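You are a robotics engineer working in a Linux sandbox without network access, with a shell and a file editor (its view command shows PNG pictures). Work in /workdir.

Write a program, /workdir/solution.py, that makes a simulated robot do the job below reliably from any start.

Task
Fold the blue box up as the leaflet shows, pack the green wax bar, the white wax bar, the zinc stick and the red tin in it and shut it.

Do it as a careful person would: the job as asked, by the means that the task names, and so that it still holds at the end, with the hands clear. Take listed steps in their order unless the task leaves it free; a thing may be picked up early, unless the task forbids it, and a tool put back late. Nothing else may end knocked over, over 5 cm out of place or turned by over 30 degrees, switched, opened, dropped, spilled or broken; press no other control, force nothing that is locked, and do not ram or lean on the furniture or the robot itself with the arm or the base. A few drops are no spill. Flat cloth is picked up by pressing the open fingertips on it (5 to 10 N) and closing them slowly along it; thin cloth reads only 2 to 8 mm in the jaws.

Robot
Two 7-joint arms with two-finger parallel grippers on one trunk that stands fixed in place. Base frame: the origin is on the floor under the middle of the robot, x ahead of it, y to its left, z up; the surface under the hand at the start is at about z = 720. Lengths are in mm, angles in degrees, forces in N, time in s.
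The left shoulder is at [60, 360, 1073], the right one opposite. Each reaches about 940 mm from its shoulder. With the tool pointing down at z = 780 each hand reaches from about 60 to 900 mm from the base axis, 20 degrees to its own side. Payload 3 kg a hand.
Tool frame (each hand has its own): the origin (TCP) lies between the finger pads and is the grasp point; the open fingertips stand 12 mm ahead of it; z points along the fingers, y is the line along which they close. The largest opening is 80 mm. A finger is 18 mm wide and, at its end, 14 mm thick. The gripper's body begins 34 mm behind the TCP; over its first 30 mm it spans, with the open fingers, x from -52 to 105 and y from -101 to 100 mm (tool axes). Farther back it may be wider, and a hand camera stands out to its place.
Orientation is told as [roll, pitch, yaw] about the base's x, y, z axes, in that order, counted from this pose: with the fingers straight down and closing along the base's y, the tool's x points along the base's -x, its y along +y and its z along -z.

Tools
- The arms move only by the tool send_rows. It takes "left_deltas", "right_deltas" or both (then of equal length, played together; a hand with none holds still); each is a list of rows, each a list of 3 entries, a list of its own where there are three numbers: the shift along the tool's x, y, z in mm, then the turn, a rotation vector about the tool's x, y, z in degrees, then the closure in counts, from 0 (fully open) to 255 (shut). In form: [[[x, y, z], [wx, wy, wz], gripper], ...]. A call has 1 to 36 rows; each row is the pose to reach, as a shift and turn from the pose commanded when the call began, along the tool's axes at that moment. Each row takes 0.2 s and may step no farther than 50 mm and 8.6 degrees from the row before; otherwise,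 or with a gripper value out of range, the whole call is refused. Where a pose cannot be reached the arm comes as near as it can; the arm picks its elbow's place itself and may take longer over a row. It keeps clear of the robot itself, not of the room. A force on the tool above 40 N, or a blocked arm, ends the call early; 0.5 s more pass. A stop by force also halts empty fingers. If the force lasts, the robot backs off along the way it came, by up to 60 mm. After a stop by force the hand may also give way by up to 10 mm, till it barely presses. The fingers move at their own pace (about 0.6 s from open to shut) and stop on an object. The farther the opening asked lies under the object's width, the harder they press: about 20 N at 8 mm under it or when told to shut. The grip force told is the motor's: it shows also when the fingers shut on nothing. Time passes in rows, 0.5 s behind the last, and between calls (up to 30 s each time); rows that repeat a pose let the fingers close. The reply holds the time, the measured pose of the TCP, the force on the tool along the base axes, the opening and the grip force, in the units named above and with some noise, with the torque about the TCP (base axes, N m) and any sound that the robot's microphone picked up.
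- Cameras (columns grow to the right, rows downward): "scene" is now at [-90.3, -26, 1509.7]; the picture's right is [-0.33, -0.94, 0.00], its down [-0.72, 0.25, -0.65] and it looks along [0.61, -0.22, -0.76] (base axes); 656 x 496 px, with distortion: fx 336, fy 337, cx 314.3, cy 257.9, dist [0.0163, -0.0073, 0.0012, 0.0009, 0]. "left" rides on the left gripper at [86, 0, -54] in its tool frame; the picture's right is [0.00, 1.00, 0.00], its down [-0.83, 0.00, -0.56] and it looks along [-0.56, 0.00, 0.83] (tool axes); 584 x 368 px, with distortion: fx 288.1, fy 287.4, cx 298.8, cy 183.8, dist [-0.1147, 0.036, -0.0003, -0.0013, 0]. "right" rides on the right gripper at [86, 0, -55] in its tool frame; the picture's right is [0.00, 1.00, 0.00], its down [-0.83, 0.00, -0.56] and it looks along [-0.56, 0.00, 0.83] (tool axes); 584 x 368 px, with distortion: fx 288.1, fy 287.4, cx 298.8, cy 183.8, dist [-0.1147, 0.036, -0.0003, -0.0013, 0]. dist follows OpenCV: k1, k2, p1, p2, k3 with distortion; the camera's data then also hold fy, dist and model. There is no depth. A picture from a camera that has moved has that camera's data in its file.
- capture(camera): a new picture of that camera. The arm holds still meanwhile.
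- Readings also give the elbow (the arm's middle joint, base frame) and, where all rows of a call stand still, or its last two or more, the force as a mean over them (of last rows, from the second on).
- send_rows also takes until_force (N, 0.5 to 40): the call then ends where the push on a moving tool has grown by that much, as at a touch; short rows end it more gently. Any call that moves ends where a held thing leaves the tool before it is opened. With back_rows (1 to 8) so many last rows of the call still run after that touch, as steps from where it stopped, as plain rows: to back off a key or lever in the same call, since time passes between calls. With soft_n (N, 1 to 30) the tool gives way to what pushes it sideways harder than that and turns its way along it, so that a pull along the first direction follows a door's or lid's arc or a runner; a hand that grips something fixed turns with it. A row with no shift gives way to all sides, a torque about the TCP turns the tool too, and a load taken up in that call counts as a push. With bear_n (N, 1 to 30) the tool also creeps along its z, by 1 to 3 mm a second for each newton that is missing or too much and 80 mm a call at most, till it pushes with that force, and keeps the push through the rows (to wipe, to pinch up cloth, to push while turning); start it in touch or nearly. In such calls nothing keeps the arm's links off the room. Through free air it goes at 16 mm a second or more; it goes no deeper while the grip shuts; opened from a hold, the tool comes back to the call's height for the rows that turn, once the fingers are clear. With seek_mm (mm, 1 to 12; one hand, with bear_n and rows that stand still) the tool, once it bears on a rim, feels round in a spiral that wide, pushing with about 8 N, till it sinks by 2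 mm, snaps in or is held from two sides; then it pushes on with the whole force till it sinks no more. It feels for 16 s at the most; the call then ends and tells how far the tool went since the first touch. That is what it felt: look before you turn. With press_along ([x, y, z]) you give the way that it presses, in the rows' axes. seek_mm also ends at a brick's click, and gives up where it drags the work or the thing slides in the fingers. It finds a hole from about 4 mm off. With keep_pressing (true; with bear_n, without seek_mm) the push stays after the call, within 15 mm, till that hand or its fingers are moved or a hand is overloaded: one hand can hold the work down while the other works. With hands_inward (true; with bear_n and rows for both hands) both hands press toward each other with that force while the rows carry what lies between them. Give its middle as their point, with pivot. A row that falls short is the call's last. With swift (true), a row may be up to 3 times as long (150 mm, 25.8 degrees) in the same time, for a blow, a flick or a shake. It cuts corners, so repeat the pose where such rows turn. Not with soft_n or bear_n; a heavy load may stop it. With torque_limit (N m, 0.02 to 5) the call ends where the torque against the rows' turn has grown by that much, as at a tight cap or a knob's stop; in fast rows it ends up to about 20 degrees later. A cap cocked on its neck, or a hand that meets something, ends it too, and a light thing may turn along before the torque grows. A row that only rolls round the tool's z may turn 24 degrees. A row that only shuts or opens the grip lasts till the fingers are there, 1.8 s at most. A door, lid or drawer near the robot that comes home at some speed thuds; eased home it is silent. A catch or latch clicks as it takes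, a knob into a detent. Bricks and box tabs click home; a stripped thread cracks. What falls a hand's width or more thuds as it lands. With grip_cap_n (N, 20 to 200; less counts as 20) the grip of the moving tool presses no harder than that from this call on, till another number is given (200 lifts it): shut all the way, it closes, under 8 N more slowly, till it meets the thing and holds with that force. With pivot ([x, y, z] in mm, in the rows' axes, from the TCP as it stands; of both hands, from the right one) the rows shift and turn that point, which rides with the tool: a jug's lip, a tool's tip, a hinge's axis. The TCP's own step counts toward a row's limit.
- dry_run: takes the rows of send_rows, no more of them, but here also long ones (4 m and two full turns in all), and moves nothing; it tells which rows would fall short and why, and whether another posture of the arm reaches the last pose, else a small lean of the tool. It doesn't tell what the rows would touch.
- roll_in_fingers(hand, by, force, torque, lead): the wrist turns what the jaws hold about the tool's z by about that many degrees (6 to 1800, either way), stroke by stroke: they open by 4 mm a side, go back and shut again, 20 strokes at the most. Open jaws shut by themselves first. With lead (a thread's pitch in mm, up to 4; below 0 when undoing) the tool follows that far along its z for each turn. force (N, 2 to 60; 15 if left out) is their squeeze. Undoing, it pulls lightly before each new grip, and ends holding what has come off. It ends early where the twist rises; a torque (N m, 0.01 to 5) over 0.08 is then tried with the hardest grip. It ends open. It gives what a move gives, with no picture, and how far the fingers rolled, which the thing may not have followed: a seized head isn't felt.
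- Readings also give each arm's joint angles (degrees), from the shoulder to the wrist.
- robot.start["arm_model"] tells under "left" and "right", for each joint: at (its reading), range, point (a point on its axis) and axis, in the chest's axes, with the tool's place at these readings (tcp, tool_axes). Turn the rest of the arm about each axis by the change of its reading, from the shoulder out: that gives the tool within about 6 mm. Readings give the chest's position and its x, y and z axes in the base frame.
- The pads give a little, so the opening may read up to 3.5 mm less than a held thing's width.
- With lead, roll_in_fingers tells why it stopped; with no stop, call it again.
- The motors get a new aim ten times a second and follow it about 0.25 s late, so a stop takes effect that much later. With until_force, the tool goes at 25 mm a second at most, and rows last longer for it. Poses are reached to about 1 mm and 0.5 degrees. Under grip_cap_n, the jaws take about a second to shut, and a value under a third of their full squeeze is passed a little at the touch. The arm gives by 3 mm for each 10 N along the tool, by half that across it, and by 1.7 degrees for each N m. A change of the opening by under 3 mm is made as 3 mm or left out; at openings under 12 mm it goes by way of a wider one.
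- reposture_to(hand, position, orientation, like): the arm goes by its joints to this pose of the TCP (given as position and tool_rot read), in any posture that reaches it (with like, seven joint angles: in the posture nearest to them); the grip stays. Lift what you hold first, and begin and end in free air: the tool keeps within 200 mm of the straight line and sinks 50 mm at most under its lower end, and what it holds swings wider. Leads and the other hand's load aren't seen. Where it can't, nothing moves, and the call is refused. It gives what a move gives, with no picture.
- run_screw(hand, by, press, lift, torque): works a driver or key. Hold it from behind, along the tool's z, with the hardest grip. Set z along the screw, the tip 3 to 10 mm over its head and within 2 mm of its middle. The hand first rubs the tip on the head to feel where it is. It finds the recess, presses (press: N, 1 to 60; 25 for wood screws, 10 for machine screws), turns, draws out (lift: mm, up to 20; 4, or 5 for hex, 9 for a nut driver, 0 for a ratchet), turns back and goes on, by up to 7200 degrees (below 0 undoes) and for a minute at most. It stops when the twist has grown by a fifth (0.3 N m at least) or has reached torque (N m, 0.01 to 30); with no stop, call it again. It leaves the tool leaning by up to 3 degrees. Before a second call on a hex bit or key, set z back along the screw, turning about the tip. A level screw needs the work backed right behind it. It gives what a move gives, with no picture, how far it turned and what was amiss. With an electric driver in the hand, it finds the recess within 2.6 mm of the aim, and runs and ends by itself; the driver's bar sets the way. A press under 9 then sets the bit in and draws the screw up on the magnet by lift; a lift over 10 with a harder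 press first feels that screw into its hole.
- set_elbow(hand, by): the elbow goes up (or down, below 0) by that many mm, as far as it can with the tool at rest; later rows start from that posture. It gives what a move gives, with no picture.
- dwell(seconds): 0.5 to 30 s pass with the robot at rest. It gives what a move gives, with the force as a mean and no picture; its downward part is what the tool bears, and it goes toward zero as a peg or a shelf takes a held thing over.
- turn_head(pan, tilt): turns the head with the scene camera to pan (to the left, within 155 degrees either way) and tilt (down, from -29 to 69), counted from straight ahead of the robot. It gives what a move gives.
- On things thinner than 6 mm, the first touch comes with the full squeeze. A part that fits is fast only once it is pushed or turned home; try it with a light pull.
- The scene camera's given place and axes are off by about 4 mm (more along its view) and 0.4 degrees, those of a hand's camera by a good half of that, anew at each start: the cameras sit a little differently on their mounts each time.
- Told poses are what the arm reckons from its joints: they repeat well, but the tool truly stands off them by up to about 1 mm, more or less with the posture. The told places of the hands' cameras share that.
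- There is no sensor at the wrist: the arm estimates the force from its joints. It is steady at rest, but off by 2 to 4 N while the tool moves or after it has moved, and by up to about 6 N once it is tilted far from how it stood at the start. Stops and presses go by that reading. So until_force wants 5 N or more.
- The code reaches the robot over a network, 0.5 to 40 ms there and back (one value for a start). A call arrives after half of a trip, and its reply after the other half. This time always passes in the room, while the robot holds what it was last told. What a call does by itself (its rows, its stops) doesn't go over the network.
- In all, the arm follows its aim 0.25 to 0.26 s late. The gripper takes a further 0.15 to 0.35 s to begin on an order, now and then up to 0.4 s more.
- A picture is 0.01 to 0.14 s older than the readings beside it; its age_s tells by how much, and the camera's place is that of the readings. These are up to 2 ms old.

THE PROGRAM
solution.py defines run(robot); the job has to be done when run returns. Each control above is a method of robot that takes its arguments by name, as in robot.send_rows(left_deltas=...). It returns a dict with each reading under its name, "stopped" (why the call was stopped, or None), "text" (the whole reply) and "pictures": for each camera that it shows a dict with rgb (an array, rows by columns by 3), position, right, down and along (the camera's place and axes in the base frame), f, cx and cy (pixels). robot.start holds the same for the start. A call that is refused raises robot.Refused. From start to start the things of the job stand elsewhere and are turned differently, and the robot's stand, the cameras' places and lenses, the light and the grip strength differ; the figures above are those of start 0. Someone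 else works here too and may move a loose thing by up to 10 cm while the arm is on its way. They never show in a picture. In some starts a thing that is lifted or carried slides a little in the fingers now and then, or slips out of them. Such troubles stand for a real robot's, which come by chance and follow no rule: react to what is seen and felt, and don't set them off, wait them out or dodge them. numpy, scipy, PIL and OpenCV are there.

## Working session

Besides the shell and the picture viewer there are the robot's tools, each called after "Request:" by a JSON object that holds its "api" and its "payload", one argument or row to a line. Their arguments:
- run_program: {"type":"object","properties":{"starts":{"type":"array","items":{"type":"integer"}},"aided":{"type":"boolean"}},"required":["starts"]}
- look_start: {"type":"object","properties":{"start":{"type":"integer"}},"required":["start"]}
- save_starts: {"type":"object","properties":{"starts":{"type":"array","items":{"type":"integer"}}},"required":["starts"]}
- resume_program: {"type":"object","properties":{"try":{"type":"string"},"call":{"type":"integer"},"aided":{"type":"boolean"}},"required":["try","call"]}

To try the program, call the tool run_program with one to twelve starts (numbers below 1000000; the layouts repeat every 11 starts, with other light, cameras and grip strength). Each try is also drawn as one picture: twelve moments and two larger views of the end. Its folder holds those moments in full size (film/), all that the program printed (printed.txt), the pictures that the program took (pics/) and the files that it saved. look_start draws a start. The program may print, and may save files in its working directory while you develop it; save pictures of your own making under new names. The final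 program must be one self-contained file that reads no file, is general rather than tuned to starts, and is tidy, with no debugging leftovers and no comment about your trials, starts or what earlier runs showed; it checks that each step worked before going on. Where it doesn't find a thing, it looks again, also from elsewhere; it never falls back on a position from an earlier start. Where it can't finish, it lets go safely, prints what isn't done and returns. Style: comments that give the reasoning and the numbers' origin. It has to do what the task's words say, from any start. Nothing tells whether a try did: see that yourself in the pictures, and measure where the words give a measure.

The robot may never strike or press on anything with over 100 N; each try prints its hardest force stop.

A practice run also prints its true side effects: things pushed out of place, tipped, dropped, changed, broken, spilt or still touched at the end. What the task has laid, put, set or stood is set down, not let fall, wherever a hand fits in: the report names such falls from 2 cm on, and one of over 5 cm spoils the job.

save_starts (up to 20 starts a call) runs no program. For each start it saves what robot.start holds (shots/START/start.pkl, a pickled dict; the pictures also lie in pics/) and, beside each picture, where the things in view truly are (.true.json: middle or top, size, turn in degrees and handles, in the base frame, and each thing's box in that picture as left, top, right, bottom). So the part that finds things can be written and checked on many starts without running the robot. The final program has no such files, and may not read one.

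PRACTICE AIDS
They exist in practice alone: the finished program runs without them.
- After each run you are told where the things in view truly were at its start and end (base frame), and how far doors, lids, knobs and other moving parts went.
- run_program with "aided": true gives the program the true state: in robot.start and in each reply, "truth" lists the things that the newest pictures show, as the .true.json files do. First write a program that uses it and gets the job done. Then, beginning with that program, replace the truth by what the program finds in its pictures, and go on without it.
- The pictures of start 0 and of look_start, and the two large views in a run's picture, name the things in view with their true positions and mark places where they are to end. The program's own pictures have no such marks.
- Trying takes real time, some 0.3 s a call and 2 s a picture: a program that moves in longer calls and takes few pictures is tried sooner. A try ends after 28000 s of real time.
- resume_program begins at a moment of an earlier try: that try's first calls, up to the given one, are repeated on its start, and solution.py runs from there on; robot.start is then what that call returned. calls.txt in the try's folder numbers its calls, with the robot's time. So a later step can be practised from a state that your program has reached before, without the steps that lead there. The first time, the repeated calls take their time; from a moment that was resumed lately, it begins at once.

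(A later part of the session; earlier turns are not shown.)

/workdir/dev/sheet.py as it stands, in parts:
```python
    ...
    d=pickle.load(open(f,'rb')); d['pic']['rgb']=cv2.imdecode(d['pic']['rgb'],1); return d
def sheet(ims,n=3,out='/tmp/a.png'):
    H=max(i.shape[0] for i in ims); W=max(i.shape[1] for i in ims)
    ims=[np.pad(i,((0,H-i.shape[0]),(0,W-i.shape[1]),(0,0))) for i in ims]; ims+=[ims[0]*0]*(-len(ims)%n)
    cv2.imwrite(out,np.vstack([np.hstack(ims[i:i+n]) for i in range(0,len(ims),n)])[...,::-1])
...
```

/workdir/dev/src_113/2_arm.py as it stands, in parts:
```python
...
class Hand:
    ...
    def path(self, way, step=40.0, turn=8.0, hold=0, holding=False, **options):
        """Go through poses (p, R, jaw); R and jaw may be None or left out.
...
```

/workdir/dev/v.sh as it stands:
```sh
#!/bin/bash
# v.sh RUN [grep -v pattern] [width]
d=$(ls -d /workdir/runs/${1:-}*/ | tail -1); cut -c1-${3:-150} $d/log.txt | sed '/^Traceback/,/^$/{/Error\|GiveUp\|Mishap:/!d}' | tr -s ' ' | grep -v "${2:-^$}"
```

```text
start 250: the program ran to its end; ended at 1441 s after 769 calls; force stops 1, the hardest at 40 N; side effects: none; picture: runs/113_start250/film.png
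truly, at the start (base frame, mm): blue box middle [637.0, -303.0, 721.0], turned -91.0 degrees; green wax bar middle [463.0, -51.0, 732.0], turned 23.0 degrees; blue box inside top [639.0, -303.0, 723.0], turned -91.0 degrees; white wax bar middle [595.0, -18.0, 732.0], turned -58.0 degrees; zinc stick middle [639.0, -587.0, 733.0], turned 74.0 degrees; red tin middle [644.0, -488.0, 731.0], turned 134.0 degrees; blue box left front ear middle [550.0, -191.0, 721.0], turned to 0.0 degrees (shut 90.0, open 0.0); blue box left side middle [640.0, -192.0, 721.0], turned to 0.0 degrees (shut 90.0, open 0.0); blue box right front ear middle [545.0, -412.0, 721.0], turned to 0.0 degrees (shut 90.0, open 0.0); leaflet middle [820.0, 121.0, 853.0], turned -78.0 degrees; blue box left back ear middle [728.0, -194.0, 721.0], turned to 0.0 degrees (shut 90.0, open 0.0); blue box inner wall middle [503.0, -301.0, 721.0], turned to 0.0 degrees (shut 90.0, open 0.0); blue box wall top middle [526.0, -301.0, 721.0], turned to -0.0 degrees (shut 90.0, open 0.0); blue box front wall middle [548.0, -301.0, 721.0], turned to -0.0 degrees (shut 90.0, open 0.0); blue box right side middle [635.0, -414.0, 721.0], turned to 0.0 degrees (shut 90.0, open 0.0); blue box left lid wing middle [814.0, -206.0, 721.0], turned to 0.0 degrees (shut 90.0, open 0.0)
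truly, at the end (base frame, mm): blue box middle [542.0, -203.0, 721.0], turned -165.0 degrees; green wax bar middle [593.0, -178.0, 735.0], turned -75.0 degrees; blue box inside top [542.0, -205.0, 723.0], turned -165.0 degrees; white wax bar middle [487.0, -207.0, 735.0], turned -75.0 degrees; blue box lid middle [544.0, -210.0, 760.0], turned to 93.5 degrees (shut 90.0, open 0.0); blue box left back ear middle [626.0, -249.0, 741.0], turned to 89.2 degrees (shut 90.0, open 0.0); blue box back wall middle [560.0, -271.0, 741.0], turned to 87.0 degrees (shut 90.0, open 0.0); blue box left lid wing middle [626.0, -185.0, 746.0], turned to 94.5 degrees (shut 90.0, open 0.0); blue box left side middle [630.0, -179.0, 741.0], turned to 89.0 degrees (shut 90.0, open 0.0); blue box wall top middle [524.0, -140.0, 761.0], turned to 87.5 degrees (shut 90.0, open 0.0); blue box right back ear middle [492.0, -285.0, 741.0], turned to 90.0 degrees (shut 90.0, open 0.0); blue box lid flap middle [526.0, -148.0, 744.0], turned to 85.8 degrees (shut 90.0, open 0.0); blue box inner wall middle [525.0, -143.0, 742.0], turned to 91.4 degrees (shut 90.0, open 0.0); blue box left front ear middle [589.0, -122.0, 741.0], turned to 89.5 degrees (shut 90.0, open 0.0); blue box right lid wing middle [459.0, -231.0, 745.0], turned to 90.1 degrees (shut 90.0, open 0.0); blue box front wall middle [523.0, -136.0, 741.0], turned to 89.2 degrees (shut 90.0, open 0.0)
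truly, parts that move: blue box left front ear turns from 90 (shut) to 0 (open) degrees: 0 at the start, -41.7 to 154.2 on the way, 89.5 at the end; blue box left side turns from 90 (shut) to 0 (open) degrees: 0 at the start, 0 to 151.7 on the way, 89 at the end; blue box right front ear turns from 90 (shut) to 0 (open) degrees: 0 at the start, -19.3 to 146.5 on the way, 89.5 at the end; blue box left back ear turns from 90 (shut) to 0 (open) degrees: 0 at the start, -42.2 to 157.7 on the way, 89.2 at the end; blue box inner wall turns from 90 (shut) to 0 (open) degrees: 0 at the start, 0 to 110 on the way, 91.4 at the end; blue box wall top turns from 90 (shut) to 0 (open) degrees: -0 at the start, -0 to 98.4 on the way, 87.5 at the end; blue box front wall turns from 90 (shut) to 0 (open) degrees: -0 at the start, -0.1 to 91.8 on the way, 89.2 at the end; blue box right side turns from 90 (shut) to 0 (open) degrees: 0 at the start, 0 to 144.7 on the way, 89 at the end
Getting the left side folded up: stopped in row 8 (right hand): the force on the tool passed its limit at 40 N (the readings are from after the stop); the commanded pose is now the measured one
Getting the front wall rolled over and locked: the inner wall jams on its way down
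The box is folded, packed and shut.

start 251: the program ran to its end; ended at 1345 s after 710 calls; force stops 0; side effects: none; picture: runs/113_start251/film.png
truly, at the start (base frame, mm): blue box middle [463.0, -449.0, 721.0], turned -60.0 degrees; green wax bar middle [517.0, -91.0, 732.0], turned -121.0 degrees; blue box inside top [465.0, -448.0, 723.0], turned -60.0 degrees; white wax bar middle [526.0, -208.0, 732.0], turned -75.0 degrees; zinc stick middle [601.0, -627.0, 733.0], turned 60.0 degrees; red tin middle [497.0, -765.0, 731.0], turned -70.0 degrees; blue box front wall middle [386.0, -493.0, 721.0], turned to -0.0 degrees (shut 90.0, open 0.0); blue box wall top middle [366.0, -505.0, 721.0], turned to -0.0 degrees (shut 90.0, open 0.0); blue box inner wall middle [347.0, -516.0, 721.0], turned to -0.0 degrees (shut 90.0, open 0.0); blue box left front ear middle [330.0, -398.0, 721.0], turned to -0.0 degrees (shut 90.0, open 0.0); blue box left side middle [407.0, -353.0, 721.0], turned to 0.0 degrees (shut 90.0, open 0.0); blue box right front ear middle [441.0, -590.0, 721.0], turned to 0.0 degrees (shut 90.0, open 0.0); blue box back wall middle [540.0, -404.0, 721.0], turned to -0.0 degrees (shut 90.0, open 0.0); blue box right side middle [519.0, -545.0, 721.0], turned to 0.0 degrees (shut 90.0, open 0.0); blue box left back ear middle [484.0, -309.0, 721.0], turned to 0.0 degrees (shut 90.0, open 0.0); blue box right back ear middle [595.0, -500.0, 721.0], turned to 0.0 degrees (shut 90.0, open 0.0)
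truly, at the end (base frame, mm): blue box middle [502.0, -244.0, 721.0], turned -165.0 degrees; green wax bar middle [554.0, -219.0, 735.0], turned -75.0 degrees; blue box inside top [503.0, -245.0, 723.0], turned -165.0 degrees; white wax bar middle [447.0, -248.0, 735.0], turned -75.0 degrees; blue box lid middle [504.0, -251.0, 759.0], turned to 94.3 degrees (shut 90.0, open 0.0); blue box back wall middle [520.0, -312.0, 741.0], turned to 86.8 degrees (shut 90.0, open 0.0); blue box left back ear middle [586.0, -290.0, 740.0], turned to 89.3 degrees (shut 90.0, open 0.0); blue box left lid wing middle [586.0, -226.0, 745.0], turned to 94.9 degrees (shut 90.0, open 0.0); blue box left side middle [590.0, -220.0, 741.0], turned to 90.9 degrees (shut 90.0, open 0.0); blue box wall top middle [485.0, -180.0, 761.0], turned to 88.7 degrees (shut 90.0, open 0.0); blue box right back ear middle [452.0, -325.0, 741.0], turned to 89.3 degrees (shut 90.0, open 0.0); blue box lid flap middle [487.0, -188.0, 743.0], turned to 85.0 degrees (shut 90.0, open 0.0); blue box inner wall middle [486.0, -184.0, 742.0], turned to 90.2 degrees (shut 90.0, open 0.0); blue box right lid wing middle [419.0, -271.0, 745.0], turned to 89.7 degrees (shut 90.0, open 0.0); blue box front wall middle [484.0, -177.0, 741.0], turned to 89.2 degrees (shut 90.0, open 0.0); blue box right side middle [414.0, -267.0, 741.0], turned to 89.3 degrees (shut 90.0, open 0.0)
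truly, parts that move: blue box front wall turns from 90 (shut) to 0 (open) degrees: -0 at the start, -0.1 to 91.5 on the way, 89.2 at the end; blue box wall top turns from 90 (shut) to 0 (open) degrees: -0 at the start, -0 to 98.5 on the way, 88.7 at the end; blue box inner wall turns from 90 (shut) to 0 (open) degrees: -0 at the start, -0 to 102.8 on the way, 90.2 at the end; blue box left front ear turns from 90 (shut) to 0 (open) degrees: -0 at the start, -63 to 150.5 on the way, 89.5 at the end; blue box left side turns from 90 (shut) to 0 (open) degrees: 0 at the start, 0 to 157.9 on the way, 90.9 at the end; blue box right front ear turns from 90 (shut) to 0 (open) degrees: 0 at the start, -28.2 to 150.7 on the way, 89.5 at the end; blue box back wall turns from 90 (shut) to 0 (open) degrees: -0 at the start, -0.6 to 90.8 on the way, 86.8 at the end; blue box right side turns from 90 (shut) to 0 (open) degrees: 0 at the start, 0 to 148.3 on the way, 89.3 at the end
The box is folded, packed and shut.

start 252: the program ran to its end; ended at 1230 s after 645 calls; force stops 0; side effects: none; picture: runs/113_start252/film.png
truly, at the start (base frame, mm): blue box middle [713.0, -192.0, 721.0], turned 91.0 degrees; green wax bar middle [488.0, 2.0, 732.0], turned 103.0 degrees; blue box inside top [711.0, -192.0, 723.0], turned 91.0 degrees; white wax bar middle [650.0, 38.0, 732.0], turned 30.0 degrees; zinc stick middle [650.0, -587.0, 733.0], turned 127.0 degrees; red tin middle [799.0, -470.0, 731.0], turned 125.0 degrees; blue box left lid wing middle [539.0, -295.0, 721.0], turned to 0.0 degrees (shut 90.0, open 0.0); blue box left back ear middle [626.0, -304.0, 721.0], turned to 0.0 degrees (shut 90.0, open 0.0); blue box lid flap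 middle [461.0, -195.0, 721.0], turned to 0.0 degrees (shut 90.0, open 0.0); blue box lid middle [541.0, -194.0, 721.0], turned to 0.0 degrees (shut 90.0, open 0.0); blue box back wall middle [624.0, -193.0, 721.0], turned to -0.0 degrees (shut 90.0, open 0.0); blue box left side middle [714.0, -304.0, 721.0], turned to 0.0 degrees (shut 90.0, open 0.0); blue box right lid wing middle [537.0, -92.0, 721.0], turned to 0.0 degrees (shut 90.0, open 0.0); blue box right back ear middle [624.0, -82.0, 721.0], turned to 0.0 degrees (shut 90.0, open 0.0); blue box left front ear middle [804.0, -302.0, 721.0], turned to 0.0 degrees (shut 90.0, open 0.0)
truly, at the end (base frame, mm): blue box middle [557.0, -202.0, 721.0], turned -165.0 degrees; green wax bar middle [608.0, -178.0, 735.0], turned 105.0 degrees; blue box inside top [557.0, -204.0, 723.0], turned -165.0 degrees; white wax bar middle [500.0, -207.0, 735.0], turned -75.0 degrees; red tin middle [554.0, -191.0, 734.0], turned 153.0 degrees; blue box lid middle [558.0, -209.0, 760.0], turned to 93.4 degrees (shut 90.0, open 0.0); blue box left back ear middle [641.0, -248.0, 741.0], turned to 89.2 degrees (shut 90.0, open 0.0); blue box back wall middle [575.0, -270.0, 741.0], turned to 86.7 degrees (shut 90.0, open 0.0); blue box left lid wing middle [641.0, -184.0, 746.0], turned to 93.9 degrees (shut 90.0, open 0.0); blue box left side middle [645.0, -178.0, 741.0], turned to 89.3 degrees (shut 90.0, open 0.0); blue box wall top middle [539.0, -138.0, 761.0], turned to 87.8 degrees (shut 90.0, open 0.0); blue box lid flap middle [542.0, -146.0, 745.0], turned to 85.8 degrees (shut 90.0, open 0.0); blue box right back ear middle [507.0, -284.0, 741.0], turned to 89.2 degrees (shut 90.0, open 0.0); blue box inner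 wall middle [540.0, -142.0, 742.0], turned to 91.1 degrees (shut 90.0, open 0.0); blue box left front ear middle [605.0, -121.0, 741.0], turned to 89.5 degrees (shut 90.0, open 0.0); blue box right lid wing middle [474.0, -229.0, 746.0], turned to 89.7 degrees (shut 90.0, open 0.0)
truly, parts that move: blue box left lid wing turns from 90 (shut) to 0 (open) degrees: 0 at the start, 0 to 159 on the way, 93.9 at the end; blue box left back ear turns from 90 (shut) to 0 (open) degrees: 0 at the start, -44.1 to 157.4 on the way, 89.2 at the end; blue box lid flap turns from 90 (shut) to 0 (open) degrees: 0 at the start, 0 to 100.8 on the way, 85.8 at the end; blue box lid turns from 90 (shut) to 0 (open) degrees: 0 at the start, -0.4 to 93.4 on the way, 93.4 at the end; blue box back wall turns from 90 (shut) to 0 (open) degrees: -0 at the start, -0.5 to 90.7 on the way, 86.7 at the end; blue box left side turns from 90 (shut) to 0 (open) degrees: 0 at the start, 0 to 152.3 on the way, 89.3 at the end; blue box right lid wing turns from 90 (shut) to 0 (open) degrees: 0 at the start, 0 to 152.4 on the way, 89.7 at the end; blue box right back ear turns from 90 (shut) to 0 (open) degrees: 0 at the start, -27.8 to 155.9 on the way, 89.2 at the end
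The box is folded, packed and shut.
```

```bash
cd /workdir && cat > dev/ends.py <<'EOF'
import sys; sys.path.insert(0,'dev'); from sheet import *
from PIL import Image
a=[];b=[]
for r in sorted(glob.glob('runs/%s_*'%sys.argv[1])):
    fs=sorted(glob.glob(r+'/pics/*_right.png'),key=lambda f:int(f.split('/')[-1].split('_')[0]))
    ims=[np.array(Image.open(f).convert('RGB')) for f in fs[-8:]]
    def yel(i):
        i=i.astype(int); return ((i[...,1]-i[...,0]>25)&(i[...,1]-i[...,2]>25)).sum()
    op=[i for i in ims if yel(i)>500][-1]
    for L,i in((a,op),(b,ims[-1])):
        i=i[20:340,110:490].copy(); cv2.putText(i,r[-3:],(5,20),0,.7,(255,0,0),2); L.append(i)
sheet(a,4,'/tmp/a.png'); sheet(b,4,'/tmp/b.png')
EOF
python3 dev/ends.py 113
```

```text
(no output)
```

View /tmp/a.png

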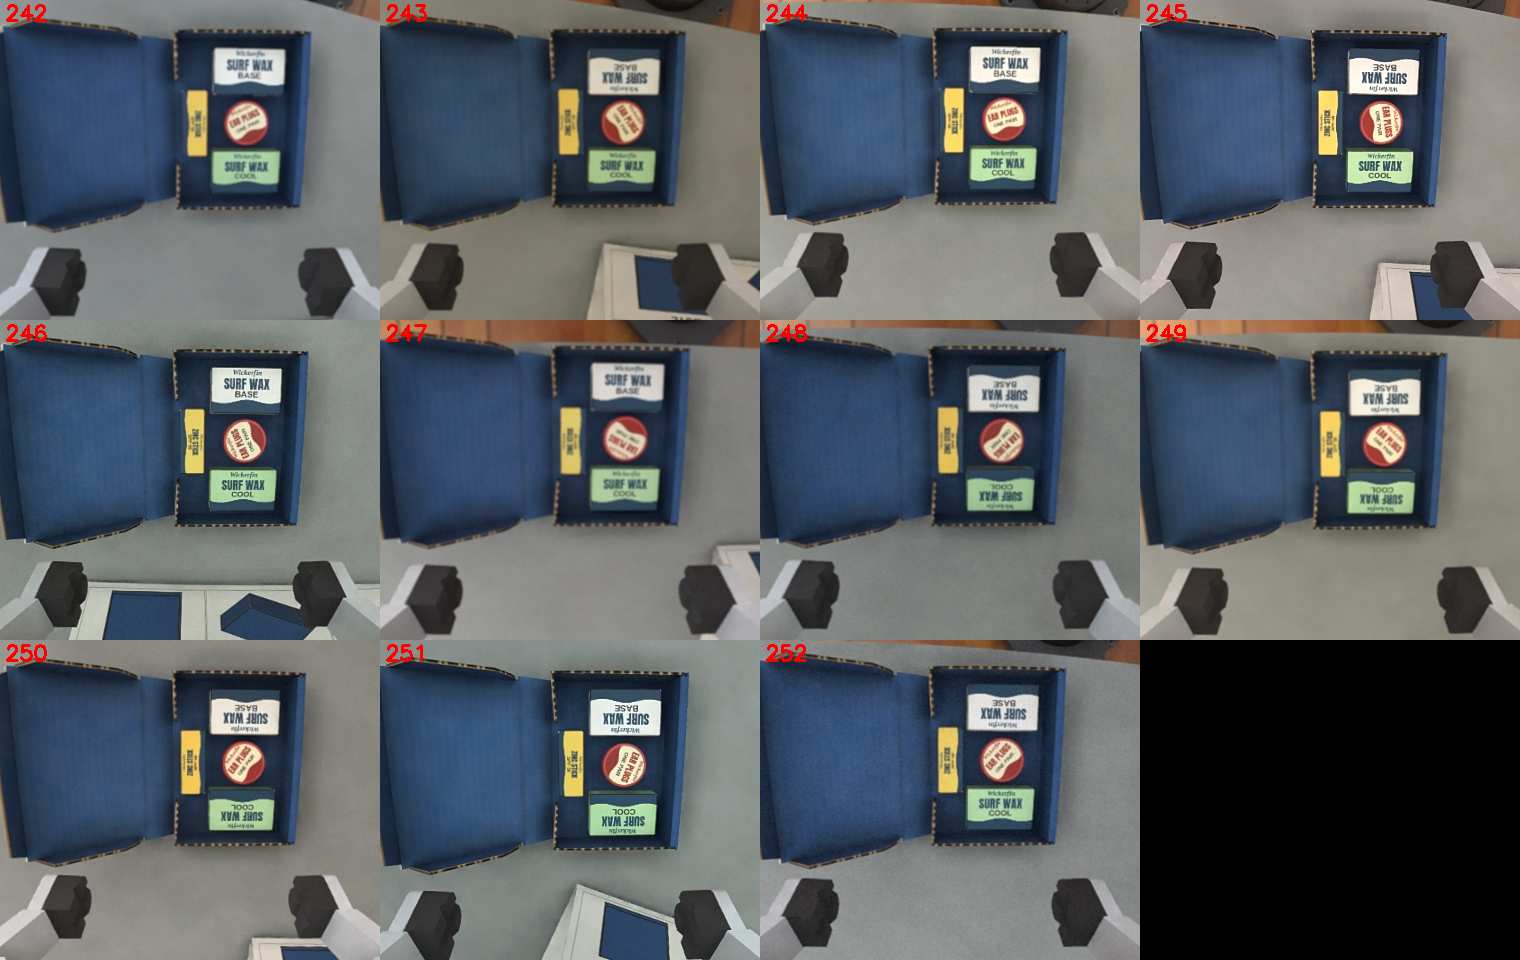

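View /tmp/b.png

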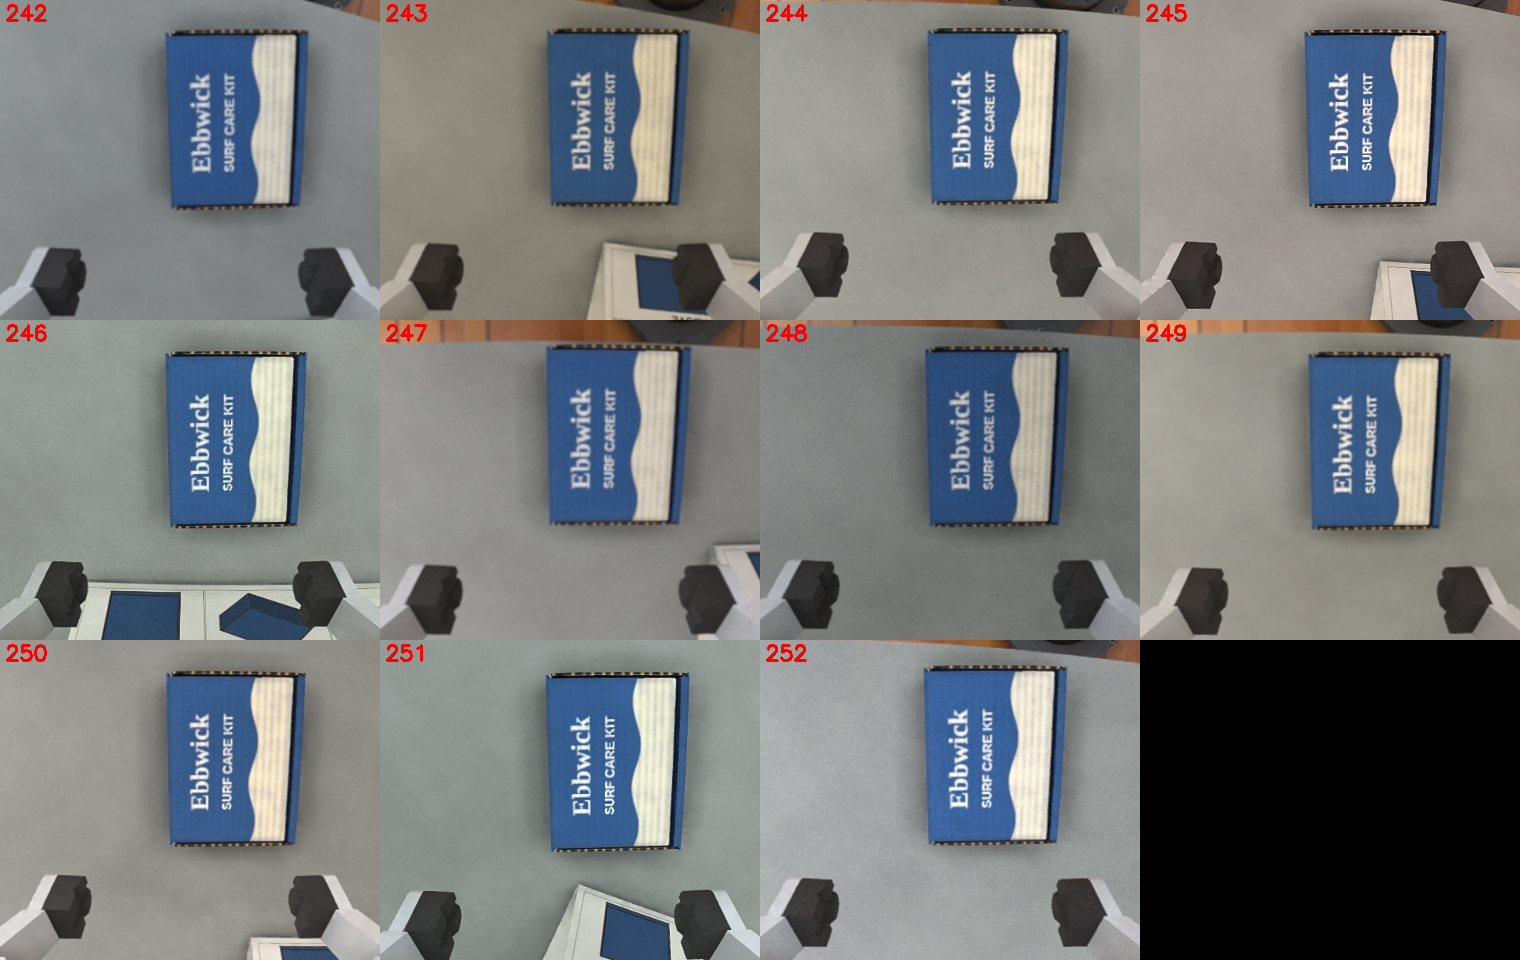

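View /workdir/runs/113_start242/film.png

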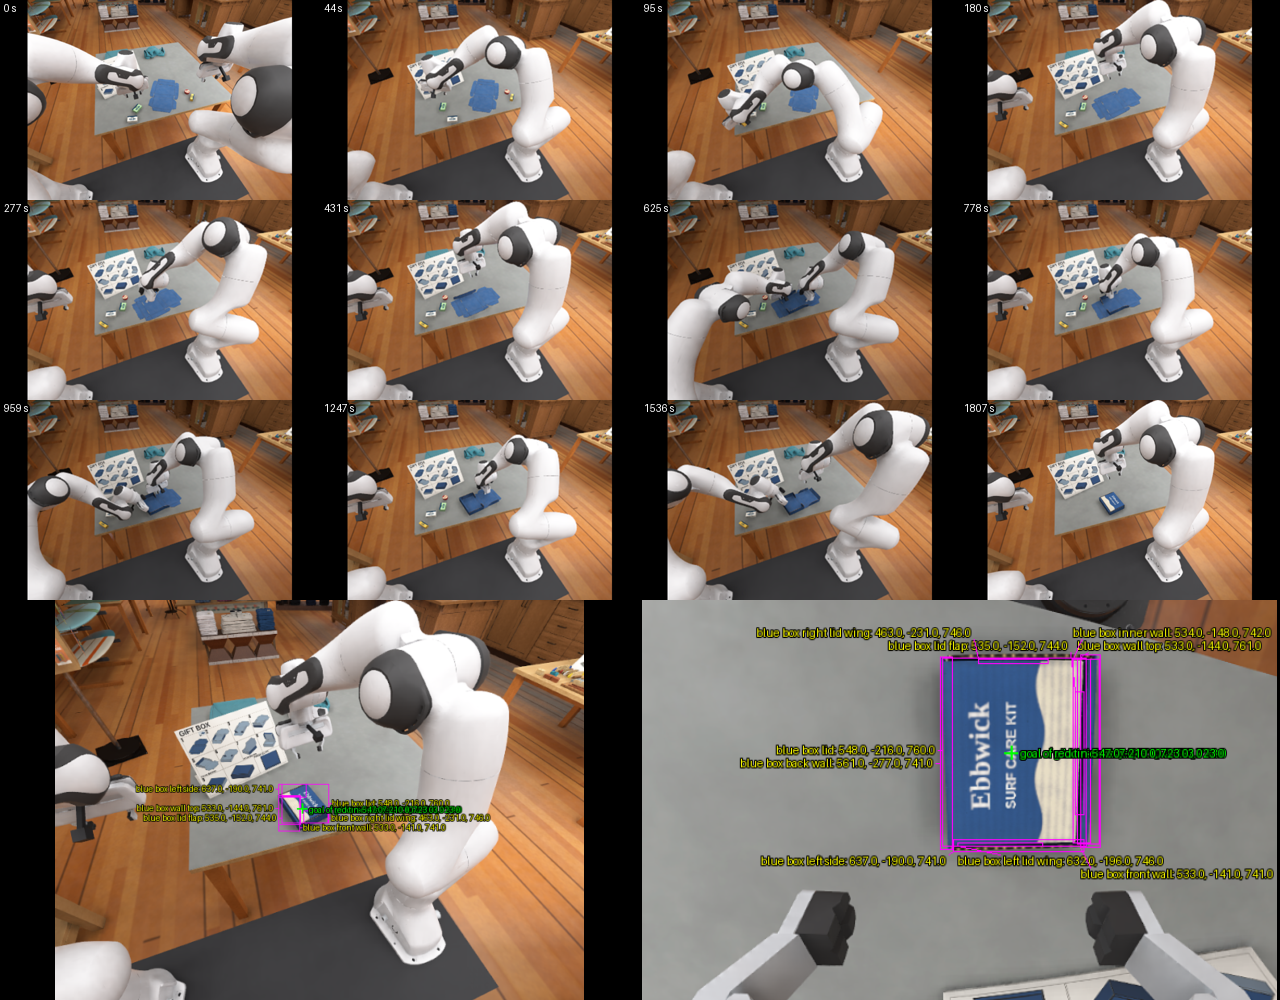

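```bash
cd /workdir; cat src/5_fold.py
```

```text
# ---------------------------------------------------------------- bending the card

def start_fold(hand, box, name, along, camera_side, extra=0.0):
    """Bend a flat panel to 40 degrees, so that it rests at about 20 and a finger gets under it.

    The inner finger pins the neighbouring panel to the table. The outer finger's pad
    bites the free edge, and the hand rocks about the inner fingertip. The jaws get a
    single order and follow like a spring; a second one would jolt the wedged edge.
    Tells whether the edge stayed on the pad.
    """
    panel, press = PANELS[name], 26  # with less, the 20 N bite drags the inner finger
    out, width = box.axes @ panel.out, panel.width + extra
    axis, R = np.cross(out, Z), upright(camera_side)
    pivot = box.at(*(panel.hinge + along)[:2], CARD) + (panel.width - 75 - FINGER) * out
    offset = np.zeros(3)  # the command's lead over the true pose: it makes the forces

    def pose(jaw, tilt, outward=0.0, up=0.0, lead=0.0):
        # The fingertip's rounded corner lets the hand sink as it tilts.
        p = pivot + offset + outward * out + (up - 1.5 * ramp(tilt, 0, 8)) * Z
        p += rot(axis, tilt) @ ((FINGER + jaw / 2) * out + TIP * Z)
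        return p, rot(axis, tilt + lead) @ R

    def correction(down, inward=0.0):
        return GIVE * (hand.force() - down * Z - inward * out)

    # The outer fingertip comes down beside the edge and skims up to it, 1.2 mm over the table.
    skim = (75 + FINGER) * sin(3) + 1.2 - CARD
    hand.fly(*pose(75, -3, 7), 75)
    hand.move(*pose(75, -3, 7, skim + 5), hold=3)
    hand.tare()
    way = [pose(75, -3, 7, skim), pose(75, -3, -2, skim), pose(75, -1.6, -2, -1.5)]
    offset -= 2 * out + 6 * Z
    hand.path([*way, pose(75, -0.6)], step=2.5, turn=0.7, hold=2)
    for _ in range(3):
        offset += correction(press + 2)
        hand.move(*pose(75, -0.6), step=3, hold=2)
        if norm(correction(press + 2)) < 1.2:
            break
    if hand.point(TIP * Z)[2] > TABLE + CARD + 4:
        raise Mishap("the fingers did not come down on flat card")
    hand.move(*pose(74, -0.6), 63, hold=1, grip_cap_n=20)
    note(hand, "bite")  # DEV
    offset += 0.6 * correction(press, 3)
    to_crease = hand.read("gripper_width") + 1.2 + FINGER - width  # the pad gives 1.2
    for angles in np.array_split(np.linspace(2, 40, 18), 3):
        way = []
        for angle in angles:
            # The pad's end rolls from the cut edge's middle to its lower corner.
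            edge = np.array([to_crease + width * cos(angle) + CARD / 2 * sin(angle),
                             width * sin(angle) - CARD / 2 * (cos(angle) + ramp(angle, 17, 0))])
            jaw, tilt = norm(edge) - FINGER, bearing(edge)
            # The wrist yields by some 2 degrees to the off-centre push.
            way.append(pose(jaw, tilt, lead=1 + 1.3 * ramp(angle, 0, 15)))
        hand.path(way, hold=2)
        offset += 0.8 * correction(press - 1, 3)
    hand.dwell(5.5)
    held = hand.read("gripper_force") > 2.5
    note(hand, "lifted %d" % held)  # DEV
    # Jaws that move under the full press jolt the arm; with none, they shoot the blank away.
    offset[2] *= 0.4
    hand.move(*pose(jaw, tilt, lead=1.5), step=3, hold=1)
    hand.move(*pose(jaw + 2, tilt, lead=1.5), hand.read("gripper_width") + 3, hold=2)
    offset[2] = 0
    hand.path([pose(jaw + 2, tilt, up=2), pose(jaw + 2, tilt, 8, 5)], step=4)
    hand.rise(100)
    return held


def push_over(hand, box, name, along, camera_side, final):
    """Sweep a started panel over to that angle with the back of the shut fingers.

    The other hand holds the blank. It takes about 5 N, and up to 18 N for a side
    wall whose ears come down on their neighbours.
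    """
    panel = PANELS[name]
    out, width, hinge = box.axes @ panel.out, panel.width, box.at(*panel.hinge + along)
    # Leaning out eases the start; under the flap it would lift the lid instead.
    leans = [3, 3, 3, 0] if name == "lid flap" else [9, 13, 13, 0]

    def pose(angle, gap=0):
        lean = np.interp(angle, [15, 35, 60, 84], leans)
        if angle <= 80:  # the finger's back bears on the panel's edge
            outward = width * cos(angle) - 1 - 2 * ramp(angle, 80, 60)  # the arm gives
            up = max(lean / 2 - 0.5, width * sin(angle) - min(12, angle / 4))
        else:  # its corner bears on the panel's face
            lever = width - np.interp(angle, [95, 130], [13, 8])
            outward = lever * cos(angle) + 0.5 * sin(angle)
            up = lever * sin(angle) - CARD / 2 * cos(angle)
        turn = rot(np.cross(Z, out), lean)
        corner = hinge + (outward + gap) * out + up * Z
        return corner + turn @ (FINGER * out + TIP * Z), turn @ upright(camera_side)

    start = 65 if box[name] > 70 else 15
    p, R = pose(start, 9)
    hand.move(np.array([*p[:2], TABLE + 100]), R)
    hand.move(p, hold=1)
    hand.tare()
    for part in np.array_split(np.linspace(start, final, int((final - start) / 6)), 5):
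        hand.path([pose(angle) for angle in part], step=5, hold=1)
        note(hand, "push%.0f" % part[-1])  # DEV
        if hand.force() @ out > 20:
            raise Mishap(f"the {name} does not give way")
    goal, normal = hand.p, out * sin(final) - Z * cos(final)
    for _ in range(6):
        short = (hand.pose()[0] - goal) @ normal
        if short < 0.5:
            break
        spare = 26 - hand.force() @ normal
        hand.move(hand.p - min(1.15 * short, 0.33 * spare) * normal, hold=7)
    hand.dwell(SET_TIME)
    note(hand, "over %.1f" % short)  # DEV
    back = np.linspace(final, 0.5 * final, 7)
    hand.path([*map(pose, back[1:]), pose(back[-1], 7)], step=10)
    hand.rise(100)


def fold_ear(hand, box, side, end):
    """Swing an ear in about its upright crease with shut fingers; the blank is held."""
    ex, ey, _ = box.axes.T
    across, along = -SIDES[side] * ex, ey if end == "front" else -ey
    foot = box.at(0, 0, CARD / 2) - HALF_X * across - 66.5 * along
    # The wrist leans outward where the arm's reach allows, so that only the fingertip touches.
    lean = np.interp(norm(foot[:2] - SHOULDER[hand.name]), [345, 380, 750, 785], [2, 10, 10, 2])

    def pose(angle, gap=0):
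        # A low push spares the side wall at first; a high one later keeps the ear's
        # tip from dipping into the floor's slot.
        height = np.interp(angle, [20, 55, 95, 130], [16, 22, 29, 26])
        turn = rot(np.cross(across, Z), lean * ramp(angle, 130, 70))
        # The finger's corners that can meet the ear: it widens from 15 mm above its end.
        flare = FINGER + 0.65 * max(0, 23 - height)
        corners = np.array([turn @ (x * across + (up - TIP) * Z) + half * along
                            for x in (-9, 9)
                            for half, up in ((FINGER, 0), (FINGER, 15), (flare, 38 - height))])
        corners += (height + TIP - CARD / 2) * Z
        give = np.interp(angle, [0, 30, 90, 140], [6, 2, 6, 10])  # the side wall's own lean
        inward = across * cos(give) + Z * sin(give)
        ear = -cos(angle) * along + sin(angle) * inward
        normal = -sin(angle) * along - cos(angle) * inward
        contact = np.average(corners, axis=0, weights=np.exp(-corners @ normal / 2))
        wanted = [35 - contact @ ear, CARD / 2 + gap - min(corners @ normal), 0]
        p = foot + np.linalg.solve([ear, normal, Z], wanted) + (height + TIP - CARD / 2) * Z
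        return p, turn @ upright(ex)

    hand.fly(*pose(-35, 7), 0)
    hand.move(*pose(-35, 7))
    for angles in (range(-30, 46, 15), range(60, 101, 10), np.linspace(110, 153, 4)):
        hand.path([pose(angle) for angle in angles], step=8, hold=1)
    hand.dwell(SET_TIME)
    note(hand, "ear")  # DEV
    hand.path([pose(angle) for angle in range(138, 60, -15)], step=10)
    hand.rise(70)
    if end == "front":
        # A crease sticks within some 3 degrees. A slanting tap on the ear's top pulls the
        # side wall upright, so that the ear lies low enough for the wall to roll over it.
        base = foot - 8 * along + (TIP - CARD / 2) * Z
        hand.move(base + 17 * across + 58 * Z, upright(ex))
        hand.path([(base + x * across + z * Z,) for x, z in ((17, 48), (22, 43), (30, 37))],
                  step=6, hold=1)
        hand.move(base + 26 * across + 44 * Z)
    hand.rise(100)


def roll_front_wall(hand, holder, box):
    """Raise the front wall and roll the inner wall over the ears until its tabs sit home.

    Poses are told by the outer finger's pad end: how far it lies inside and above the
    front crease, with the hand's tilt and the jaw.
    """
    ex, ey, _ = box.axes.T

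    def pose(inside, up, tilt, jaw, order=None):
        turn = rot(ex, tilt)
        p = box.at(0, inside - HALF_Y, up + CARD / 2) + turn @ (TIP * Z + jaw / 2 * ey)
        return p, turn @ upright(ex), jaw if order is None else order

    def on_arc(radius, angle, tilt, jaw=0, shift=0.0):
        """The same, told by where the inner finger's back corner lies about the crease."""
        return pose(shift - radius * cos(angle) - (jaw + FINGER) * cos(tilt),
                    radius * sin(angle) - (jaw + FINGER) * sin(tilt), tilt, jaw)

    def go(*way, hold=1, **options):
        hand.path(way, step=6, turn=4, hold=hold, **options)
        note(hand, "roll")  # DEV

    # A wall that has sprung back from an earlier roll is already curled.
    curled = box["inner wall"] > 42
    holder.hold_down(box.at(0, 135 if curled else 45, CARD), ey, 16, 50)
    first = pose(-42, 24, 30, 50) if curled else on_arc(92, 1.6, 4)
    hand.fly(*first)
    hand.move(*first, hold=1)
    hand.tare()
    if curled:
        go(pose(-22, 28, 37, 50), pose(0, 30, 37, 50))
        go(pose(0, 30, 33, 42), pose(0, 30, 25, 35), hold=2)
        keys = [(0, 29, 14, 35), (0, 26, 5, 32)]
    else:
        # The edge holds on the finger's back only if it is pressed with about 7 N.
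        shift = 0.0
        for _ in range(4):
            go(on_arc(81, 1.8, 4, shift=shift), hold=2)
            push = -hand.force() @ ey
            if 4 < push < 11:
                break
            shift += 0.33 * (7 - push)
        go(*(on_arc(*k, shift=shift) for k in ((79.5, 6, 11), (78, 12, 19), (75, 22, 28))))
        go(on_arc(72, 35, 35), on_arc(70, 50, 37))
        go(on_arc(68, 65, 37), on_arc(67, 80, 37), on_arc(66, 92, 37))
        # The ears stop the front wall. The outer finger drops behind it, and the inner
        # one curls the rest over.
        go(*(on_arc(66, 92, 37, jaw) for jaw in (7, 14, 21, 28, 35)), hold=2)
        go(on_arc(66, 110, 37, 35))
        go(pose(-9, 31, 33, 35))
        go(pose(-6, 30, 25, 35))
        holder.rise(90)
        holder.move(holder.p + 100 * ey + 40 * Z)
        keys = [(-5, 29, 14, 35), (-4, 26, 5, 32)]
    for key in (*keys, (-1, 21, 0, 32), (-1, 15, 0, 32), (-1, 8, 0, 32)):
        go(pose(*key), hold=2, grip_cap_n=60)
        if hand.force()[2] > 27:
            raise Mishap("the inner wall jams on its way down")
    # The tabs slide along the floor. They would jam there if the inner pad did not rise a little.
    go(pose(-1, 10, 1, 28, 24), pose(-1, 10, 2, 24), hold=3)
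    go(pose(-1, 10.5, 4, 21, 17), pose(-1, 11, 6, 17), hold=3)
    go(pose(-1, 11, 5, 13, 4), hold=0)
    # Rocking the hand forward walks them to the slots, and rocking it back rubs them in.
    for _ in range(5):
        go(pose(-1, 11, 4, 10, 4), hold=4)
        go(pose(-1.5, 10, 0, 10, 4), pose(-2.5, 8, -4, 10, 4), pose(-3.5, 6, -8, 10, 4), hold=4)
        if "click" in hand.link.reply["text"]:
            break
        go(pose(-3, 9, -5, 10, 4), hold=2)
    go(pose(-2, 9, -2, 10, 4))
    go(pose(-2, 9, -2, 10, 60), hold=6)
    hand.rise(110)


def raise_back_wall(hand, box):
    """Swing the lid and the back wall up by the near wing; the tray is held."""
    ex, ey, _ = box.axes.T
    grip = leaning(-ey, -42)  # halves the swing between leaning back and leaning forward

    def pose(wall, lid, back=0, jaw=None):
        turn = rot(ex, wall + lid)
        crease = box.at(0, HALF_Y, CARD / 2) + WALL * rot(ex, wall) @ ey
        return crease + turn @ (87 * ex + 98 * ey + 22 * Z - back * grip[:, 2]), turn @ grip, jaw

    now = box["back wall"], box["lid"]
    hand.fly(*pose(*now, 30, 24))
    hand.move(*pose(*now, 30))
    hand.move(*pose(*now), step=10)
    hand.move(*pose(*now, 0, 0), hold=5, grip_cap_n=30)
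    way = [(wall, 0) for wall in range(int(now[0]) + 6, 43, 6)]
    way += [(50, -3), (58, -6), (66, -9), (74, -11), (82, -12), (90, -12)]
    hand.path([pose(*key) for key in way], step=20, hold=1)
    hand.dwell(SET_TIME)
    note(hand, "raised")  # DEV
    hand.path([pose(80, -9), pose(70, -5), pose(60, -2), pose(52, 0)], step=20, hold=1)
    hand.move(*pose(52, 0, 0, 24), hold=4)
    hand.move(*pose(52, 0, 80))


def shut_lid(hand, helper, box):
    """Push the lid over while the helper backs the front wall and then tucks the flap in."""
    ex, ey, _ = box.axes.T

    def helping(y, z, lean):
        R = leaning(-ey, lean)
        return box.at(22, y, z) - R @ [-9, 0, TIP], R, 80

    def pushing(slope, behind=False):
        """The open hand with the lid at that slope: 0 is flat open, 180 shut."""
        lid = max(7 * ramp(slope, 37, 77), slope - 90)
        tilt = np.interp(slope, [164, 180], [30, 16])
        turn, ahead = rot(ex, slope), rot(ex, -tilt) @ -ey
        edge = (box.at(-22, HALF_Y, CARD / 2) + WALL * rot(ex, slope - lid) @ ey
                + turn @ (LID * ey - CARD / 2 * Z))
        if behind:  # the rear finger backs the back wall against the helper's push
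            tip = edge - (LID + (80 * cos(tilt) - 2) / cos(slope)) * turn @ ey
        elif slope > 180 - tilt:  # the front fingertip presses on the lid
            tip = edge - 60 * turn @ ey
        else:  # the front finger's back pushes the lid
            overlap = np.interp(slope, [60, 100, 150], [14, 18, 46])
            tip = edge - overlap * rot(ex, max(slope, 90 - tilt)) @ ey - FINGER * ahead
        R = rot(ex, -tilt) @ upright(ex)
        return tip - 40 * ahead - TIP * R[:, 2], R, 80

    helper.fly(*helping(-86, 37, 36))
    helper.move(*helping(-86, 37, 36))
    helper.move(*helping(-70, 37, 36), step=5)
    # The lid may have sagged to 28 degrees; the hand comes down well behind that.
    p, R, jaw = pushing(28)
    hand.fly(p + 25 * ey, R, jaw, height=290)
    hand.move(p + 25 * ey)
    for part in np.array_split(np.linspace(28, 163.5, 20), 5):
        hand.path([pushing(slope) for slope in part], step=15, hold=1, until_force=15)
        note(hand, "shut%.0f" % part[-1])  # DEV
    hand.move(*pushing(163.5, behind=True), step=3, hold=1)
    # The flap's tip now hangs just over the front wall.
    helper.path([helping(-88, 40, 36), helping(-84, 49, 15), helping(-76, 49, 15)], step=8)
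    helper.path([helping(-70, 47.5, 15), helping(-63, 45, 15), helping(-56, 44.5, 15)],
                step=2, hold=2)
    note(helper, "tuck")  # DEV
    hand.path([pushing(slope, behind=True) for slope in (165, 167, 169, 171)], step=3, hold=2)
    note(hand, "171")  # DEV
    helper.path([helping(-80, 46, 15), helping(-110, 50, 30)], step=8)
    hand.path([pushing(slope, behind=True) for slope in (174, 177, 180.5)], step=3, hold=2)
    hand.dwell(SET_TIME + 2)
    note(hand, "180")  # DEV
    hand.move(hand.p + 15 * Z + 3 * ey, step=3)
    hand.move(hand.p + 100 * Z + 60 * ey, step=15)
```

```bash
cd /workdir && cat dev/x.sh dev/d.sh; sed -n 1,200p dev/dbg.py | cut -c1-220
```

```text
#!/bin/bash
# x.sh RUN : the trouble and the outcomes only
/workdir/dev/v.sh "$1" 'roll \| push\|shut[0-9]\|bite\|a[01].[0-9][0-9] | $\|^grip\|^set\| ear [0-9]\|^#####\|lifted 1\|wall top\|force changed\|out of the way t\|packed t\| tuck \| 171 \|left): the held'"${2:+\\|$2}" 260 | sed 's/ out of reach, approached as far as the arm can//; s/ at its end (1 is at the shoulder)//; s/the box to where both arms reach it/tow/; s/ rolled over and locked//' | grep -v '^\(green\|white\|zinc\|red\)[^E]*$' | cut -c1-170
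cd /workdir; python3 - "$1" <<'P'
import sys,glob; sys.path.insert(0,'dev'); from calls import calls
C=calls(sorted(glob.glob('runs/%s*'%sys.argv[1]))[-1][5:]); last=None
for n in sorted(C):
    for t in C[n][2].get('truth') or []:
        if t['name']=='leaflet' and (t['centre'],t['yaw'])!=last: last and print('LEAFLET',n,last,t['centre']); last=t['centre'],t['yaw']
P
#!/bin/bash
cd /workdir; grep -v '^look\|^==\|force changed\|^grip\|^#' runs/$1*/log.txt | sed '/Traceback/,$d' | grep 'UPSET\|MISHAP\|awkward\|DROPPED\|!\|short [0-9][0-9]' | sed 's/ wax bar//; s/ | take.*//; s/UPSET //' | cut -c1-130; dev/x.sh $1 | grep LEAFLET

# ---- DEV ONLY
import pickle, time, traceback, zlib, base64
_log=open('log.txt','w',buffering=1)
np.set_printoptions(precision=1,suppress=True,linewidth=200)
_calls=open('calls.pkl','wb')
def log(*a): print(*a,file=_log)
def truth(rep): return {t['name'].replace('blue box ',''):t for t in rep.get('truth') or []}
class _D: n=0; T={}; job=None; steps=None; shot={}
_N=['left side','right side','left front ear','right front ear','front wall','wall top','inner wall','left back ear','right back ear','back wall','lid','left lid wing','right lid wing','lid flap']
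_A=[' S','/',' FE','/',' F','/','/',' BE','/',' B','/',' W','/',' fl']
def _ang(g): return re.sub(r' [A-Za-z]+[-0?/]+(?= |$)','',''.join(a+('%.0f'%g(n) if g(n) is not None else '?') for a,n in zip(_A,_N)))
def _tr(T=None):
    if T is None:
        T=_D.T; b=T.get('blue box'); s=''
        if b:
            p=np.array([*b['centre'][:2],b['yaw'],b.get('tilt',0)])
            if abs(p-_D.shot.get('p',0)).max()>1.5: _D.shot['p']=p; s='[%d %d %d]'%tuple(p[:3])+(' tilt%d'%p[3] if p[3]>1 else '')
        for n,a in zip(_N,_S):
            if n in T and abs(T[n]['now']-_D.shot.get(n,0))>2: _D.shot[n]=T[n]['now']; s+=' %s%.0f'%(a,T[n]['now'])
        return s
    b=T.get('blue box'); return (b and '[%d %d %d]'%(*b['centre'][:2],b['yaw'])+(' tilt%d'%b['tilt'] if b.get('tilt',0)>1 else '') or '')+_ang(lambda n:T[n]['now'] if n in T else None)
_S='Sl Sr FEl FEr F T I BEl BEr B L Wl Wr fl'.split()
class Spy:
    def __init__(s,r): s.r=r; s.start=r.start; s.Refused=r.Refused
    def __getattr__(s,k):
        def f(**kw):
            _D.n+=1; rep=getattr(s.r,k)(**kw); _D.T=truth(rep); pickle.dump((_D.n,k,kw,{a:b for a,b in rep.items() if a!='pictures'}),_calls); _calls.flush()
            x=' | '.join(l for l in rep['text'].split('\n') if l and not l.startswith(('time','left_','right_','chest','head','left joints','right joints','stops so far')))
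            x=re.sub(r'stopped in |; the commanded pose[^|]*| hand| on the tool| by as much as was asked| .the readings are from after the stop.','',x)
            if x and k!='capture': log('   !',_D.n,x[:150])
            return rep
        return f
def keep(rep,cam,tag,job):
    pic=dict(rep['pictures'][cam]); pic['rgb']=cv2.imencode('.png',np.asarray(pic['rgb'],np.uint8))[1]
    pickle.dump(dict(pic=pic,truth=truth(rep),state=dict(job.box.state),bias=job.right.R@job.bias),open('d%03d_%s.pkl'%(_D.n,tag),'wb'))
    if job.stations is not None: checkpoint(job,None)
def report(job,pic):
    b=job.box; T=_D.T; t=T.get('blue box'); s=''
    for n,a in zip(_N,_S):
        if abs(b[n]-_D.shot.get('e'+n,0))>3: _D.shot['e'+n]=b[n]; s+=' %s%.0f'%(a,b[n])
    e=t and np.array([b['x']-t['centre'][0],b['y']-t['centre'][1],wrap(b['yaw']-t['yaw'])])
    log('look',_D.n,'a%.2f'%b.agreement(pic)+(' [%.0f %.0f %.0f]'%(b['x'],b['y'],wrap(b['yaw'])) if not t else ' ERR%s'%e if abs(e).max()>2 else '')+s,'|',_tr())
def report_thing(t):
    r=_D.T.get(t.name); b=_D.job.box; e=r and np.array([*(t.place[:2]-r['centre'][:2]),wrap(t.yaw-r['yaw'])*(not t.round)])
    log(t.name[:5],_D.n,'%.2f'%t.score,*(['UPSET',t.fits,t.size,r and (r['centre'][2],r.get('tilt'))] if t.upset else []),'(%.0f %.0f)'%tuple(((t.place-b.at(0,0))@b.axes)[:2]),*(('ERR',e) if r and abs(e).max()>2.2 else (
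def where(m): return ' < '.join(f.name for f in traceback.extract_tb(m.__traceback__)[::-1] if f.name not in('until','path','move','act','<lambda>'))
def note(h,tag):
    b=_D.job.box; log('   ',tag,_D.n,h.name[0],'%.0f %.0f %.0f F %.0f %.0f %.0f w%.0f'%(*((h.pose()[0]-b.at(0,0))@b.axes),*(h.force()@b.axes),h.read('gripper_width')),_tr())
def checkpoint(job,steps):
    if steps is not None:
        _D.steps=len(steps); log('#####',steps[0][0],'call',_D.n,'t%.0f'%job.link.reply['time'])
        if len(steps)<=STOP: raise GiveUp('dev stop')
    if job.stations is None: return
    if not hasattr(_D,'tab'): _D.tab=1; open('table.z','wb').write(zlib.compress(pickle.dumps([np.int16(np.clip(m,-400,400)) for m in(job.table.edge,job.table.room)])))
    pickle.dump(dict(n=_D.n,steps=_D.steps,box=job.box.state,things=[(t.place,t.yaw) for t in job.things],packed=[job.things.index(t) for t in job.packed],bias=job.bias,station=job.stations,
        hands=[(h.p,h.R,h.jaw) for h in(job.left,job.right)],reply={k:v for k,v in job.link.reply.items() if k not in('pictures','truth')}),open('c%03d.pkl'%_D.n,'wb'))
def spy(robot):
    r=Spy(robot)
    if STATE: r.start=pickle.loads(base64.b64decode(STATE[0]))['reply']
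    return r
def resume(job,steps):
    _D.job=job
    if not STATE: return steps
    s=pickle.loads(base64.b64decode(STATE[0])); _D.n=s['n']; job.box.state=s['box']; job.bias=s['bias']; job.stations=s['station']; job.packed=[job.things[i] for i in s['packed']]
    job.table=Table.__new__(Table); job.table.edge,job.table.room=[m.astype(float) for m in pickle.loads(zlib.decompress(base64.b64decode(STATE[1])))]
    for t,v in zip(job.things,s['things']): t.place,t.yaw=v
    for h,v in zip((job.left,job.right),s['hands']): h.p,h.R,h.jaw=v
    return steps[-s['steps']:]
```

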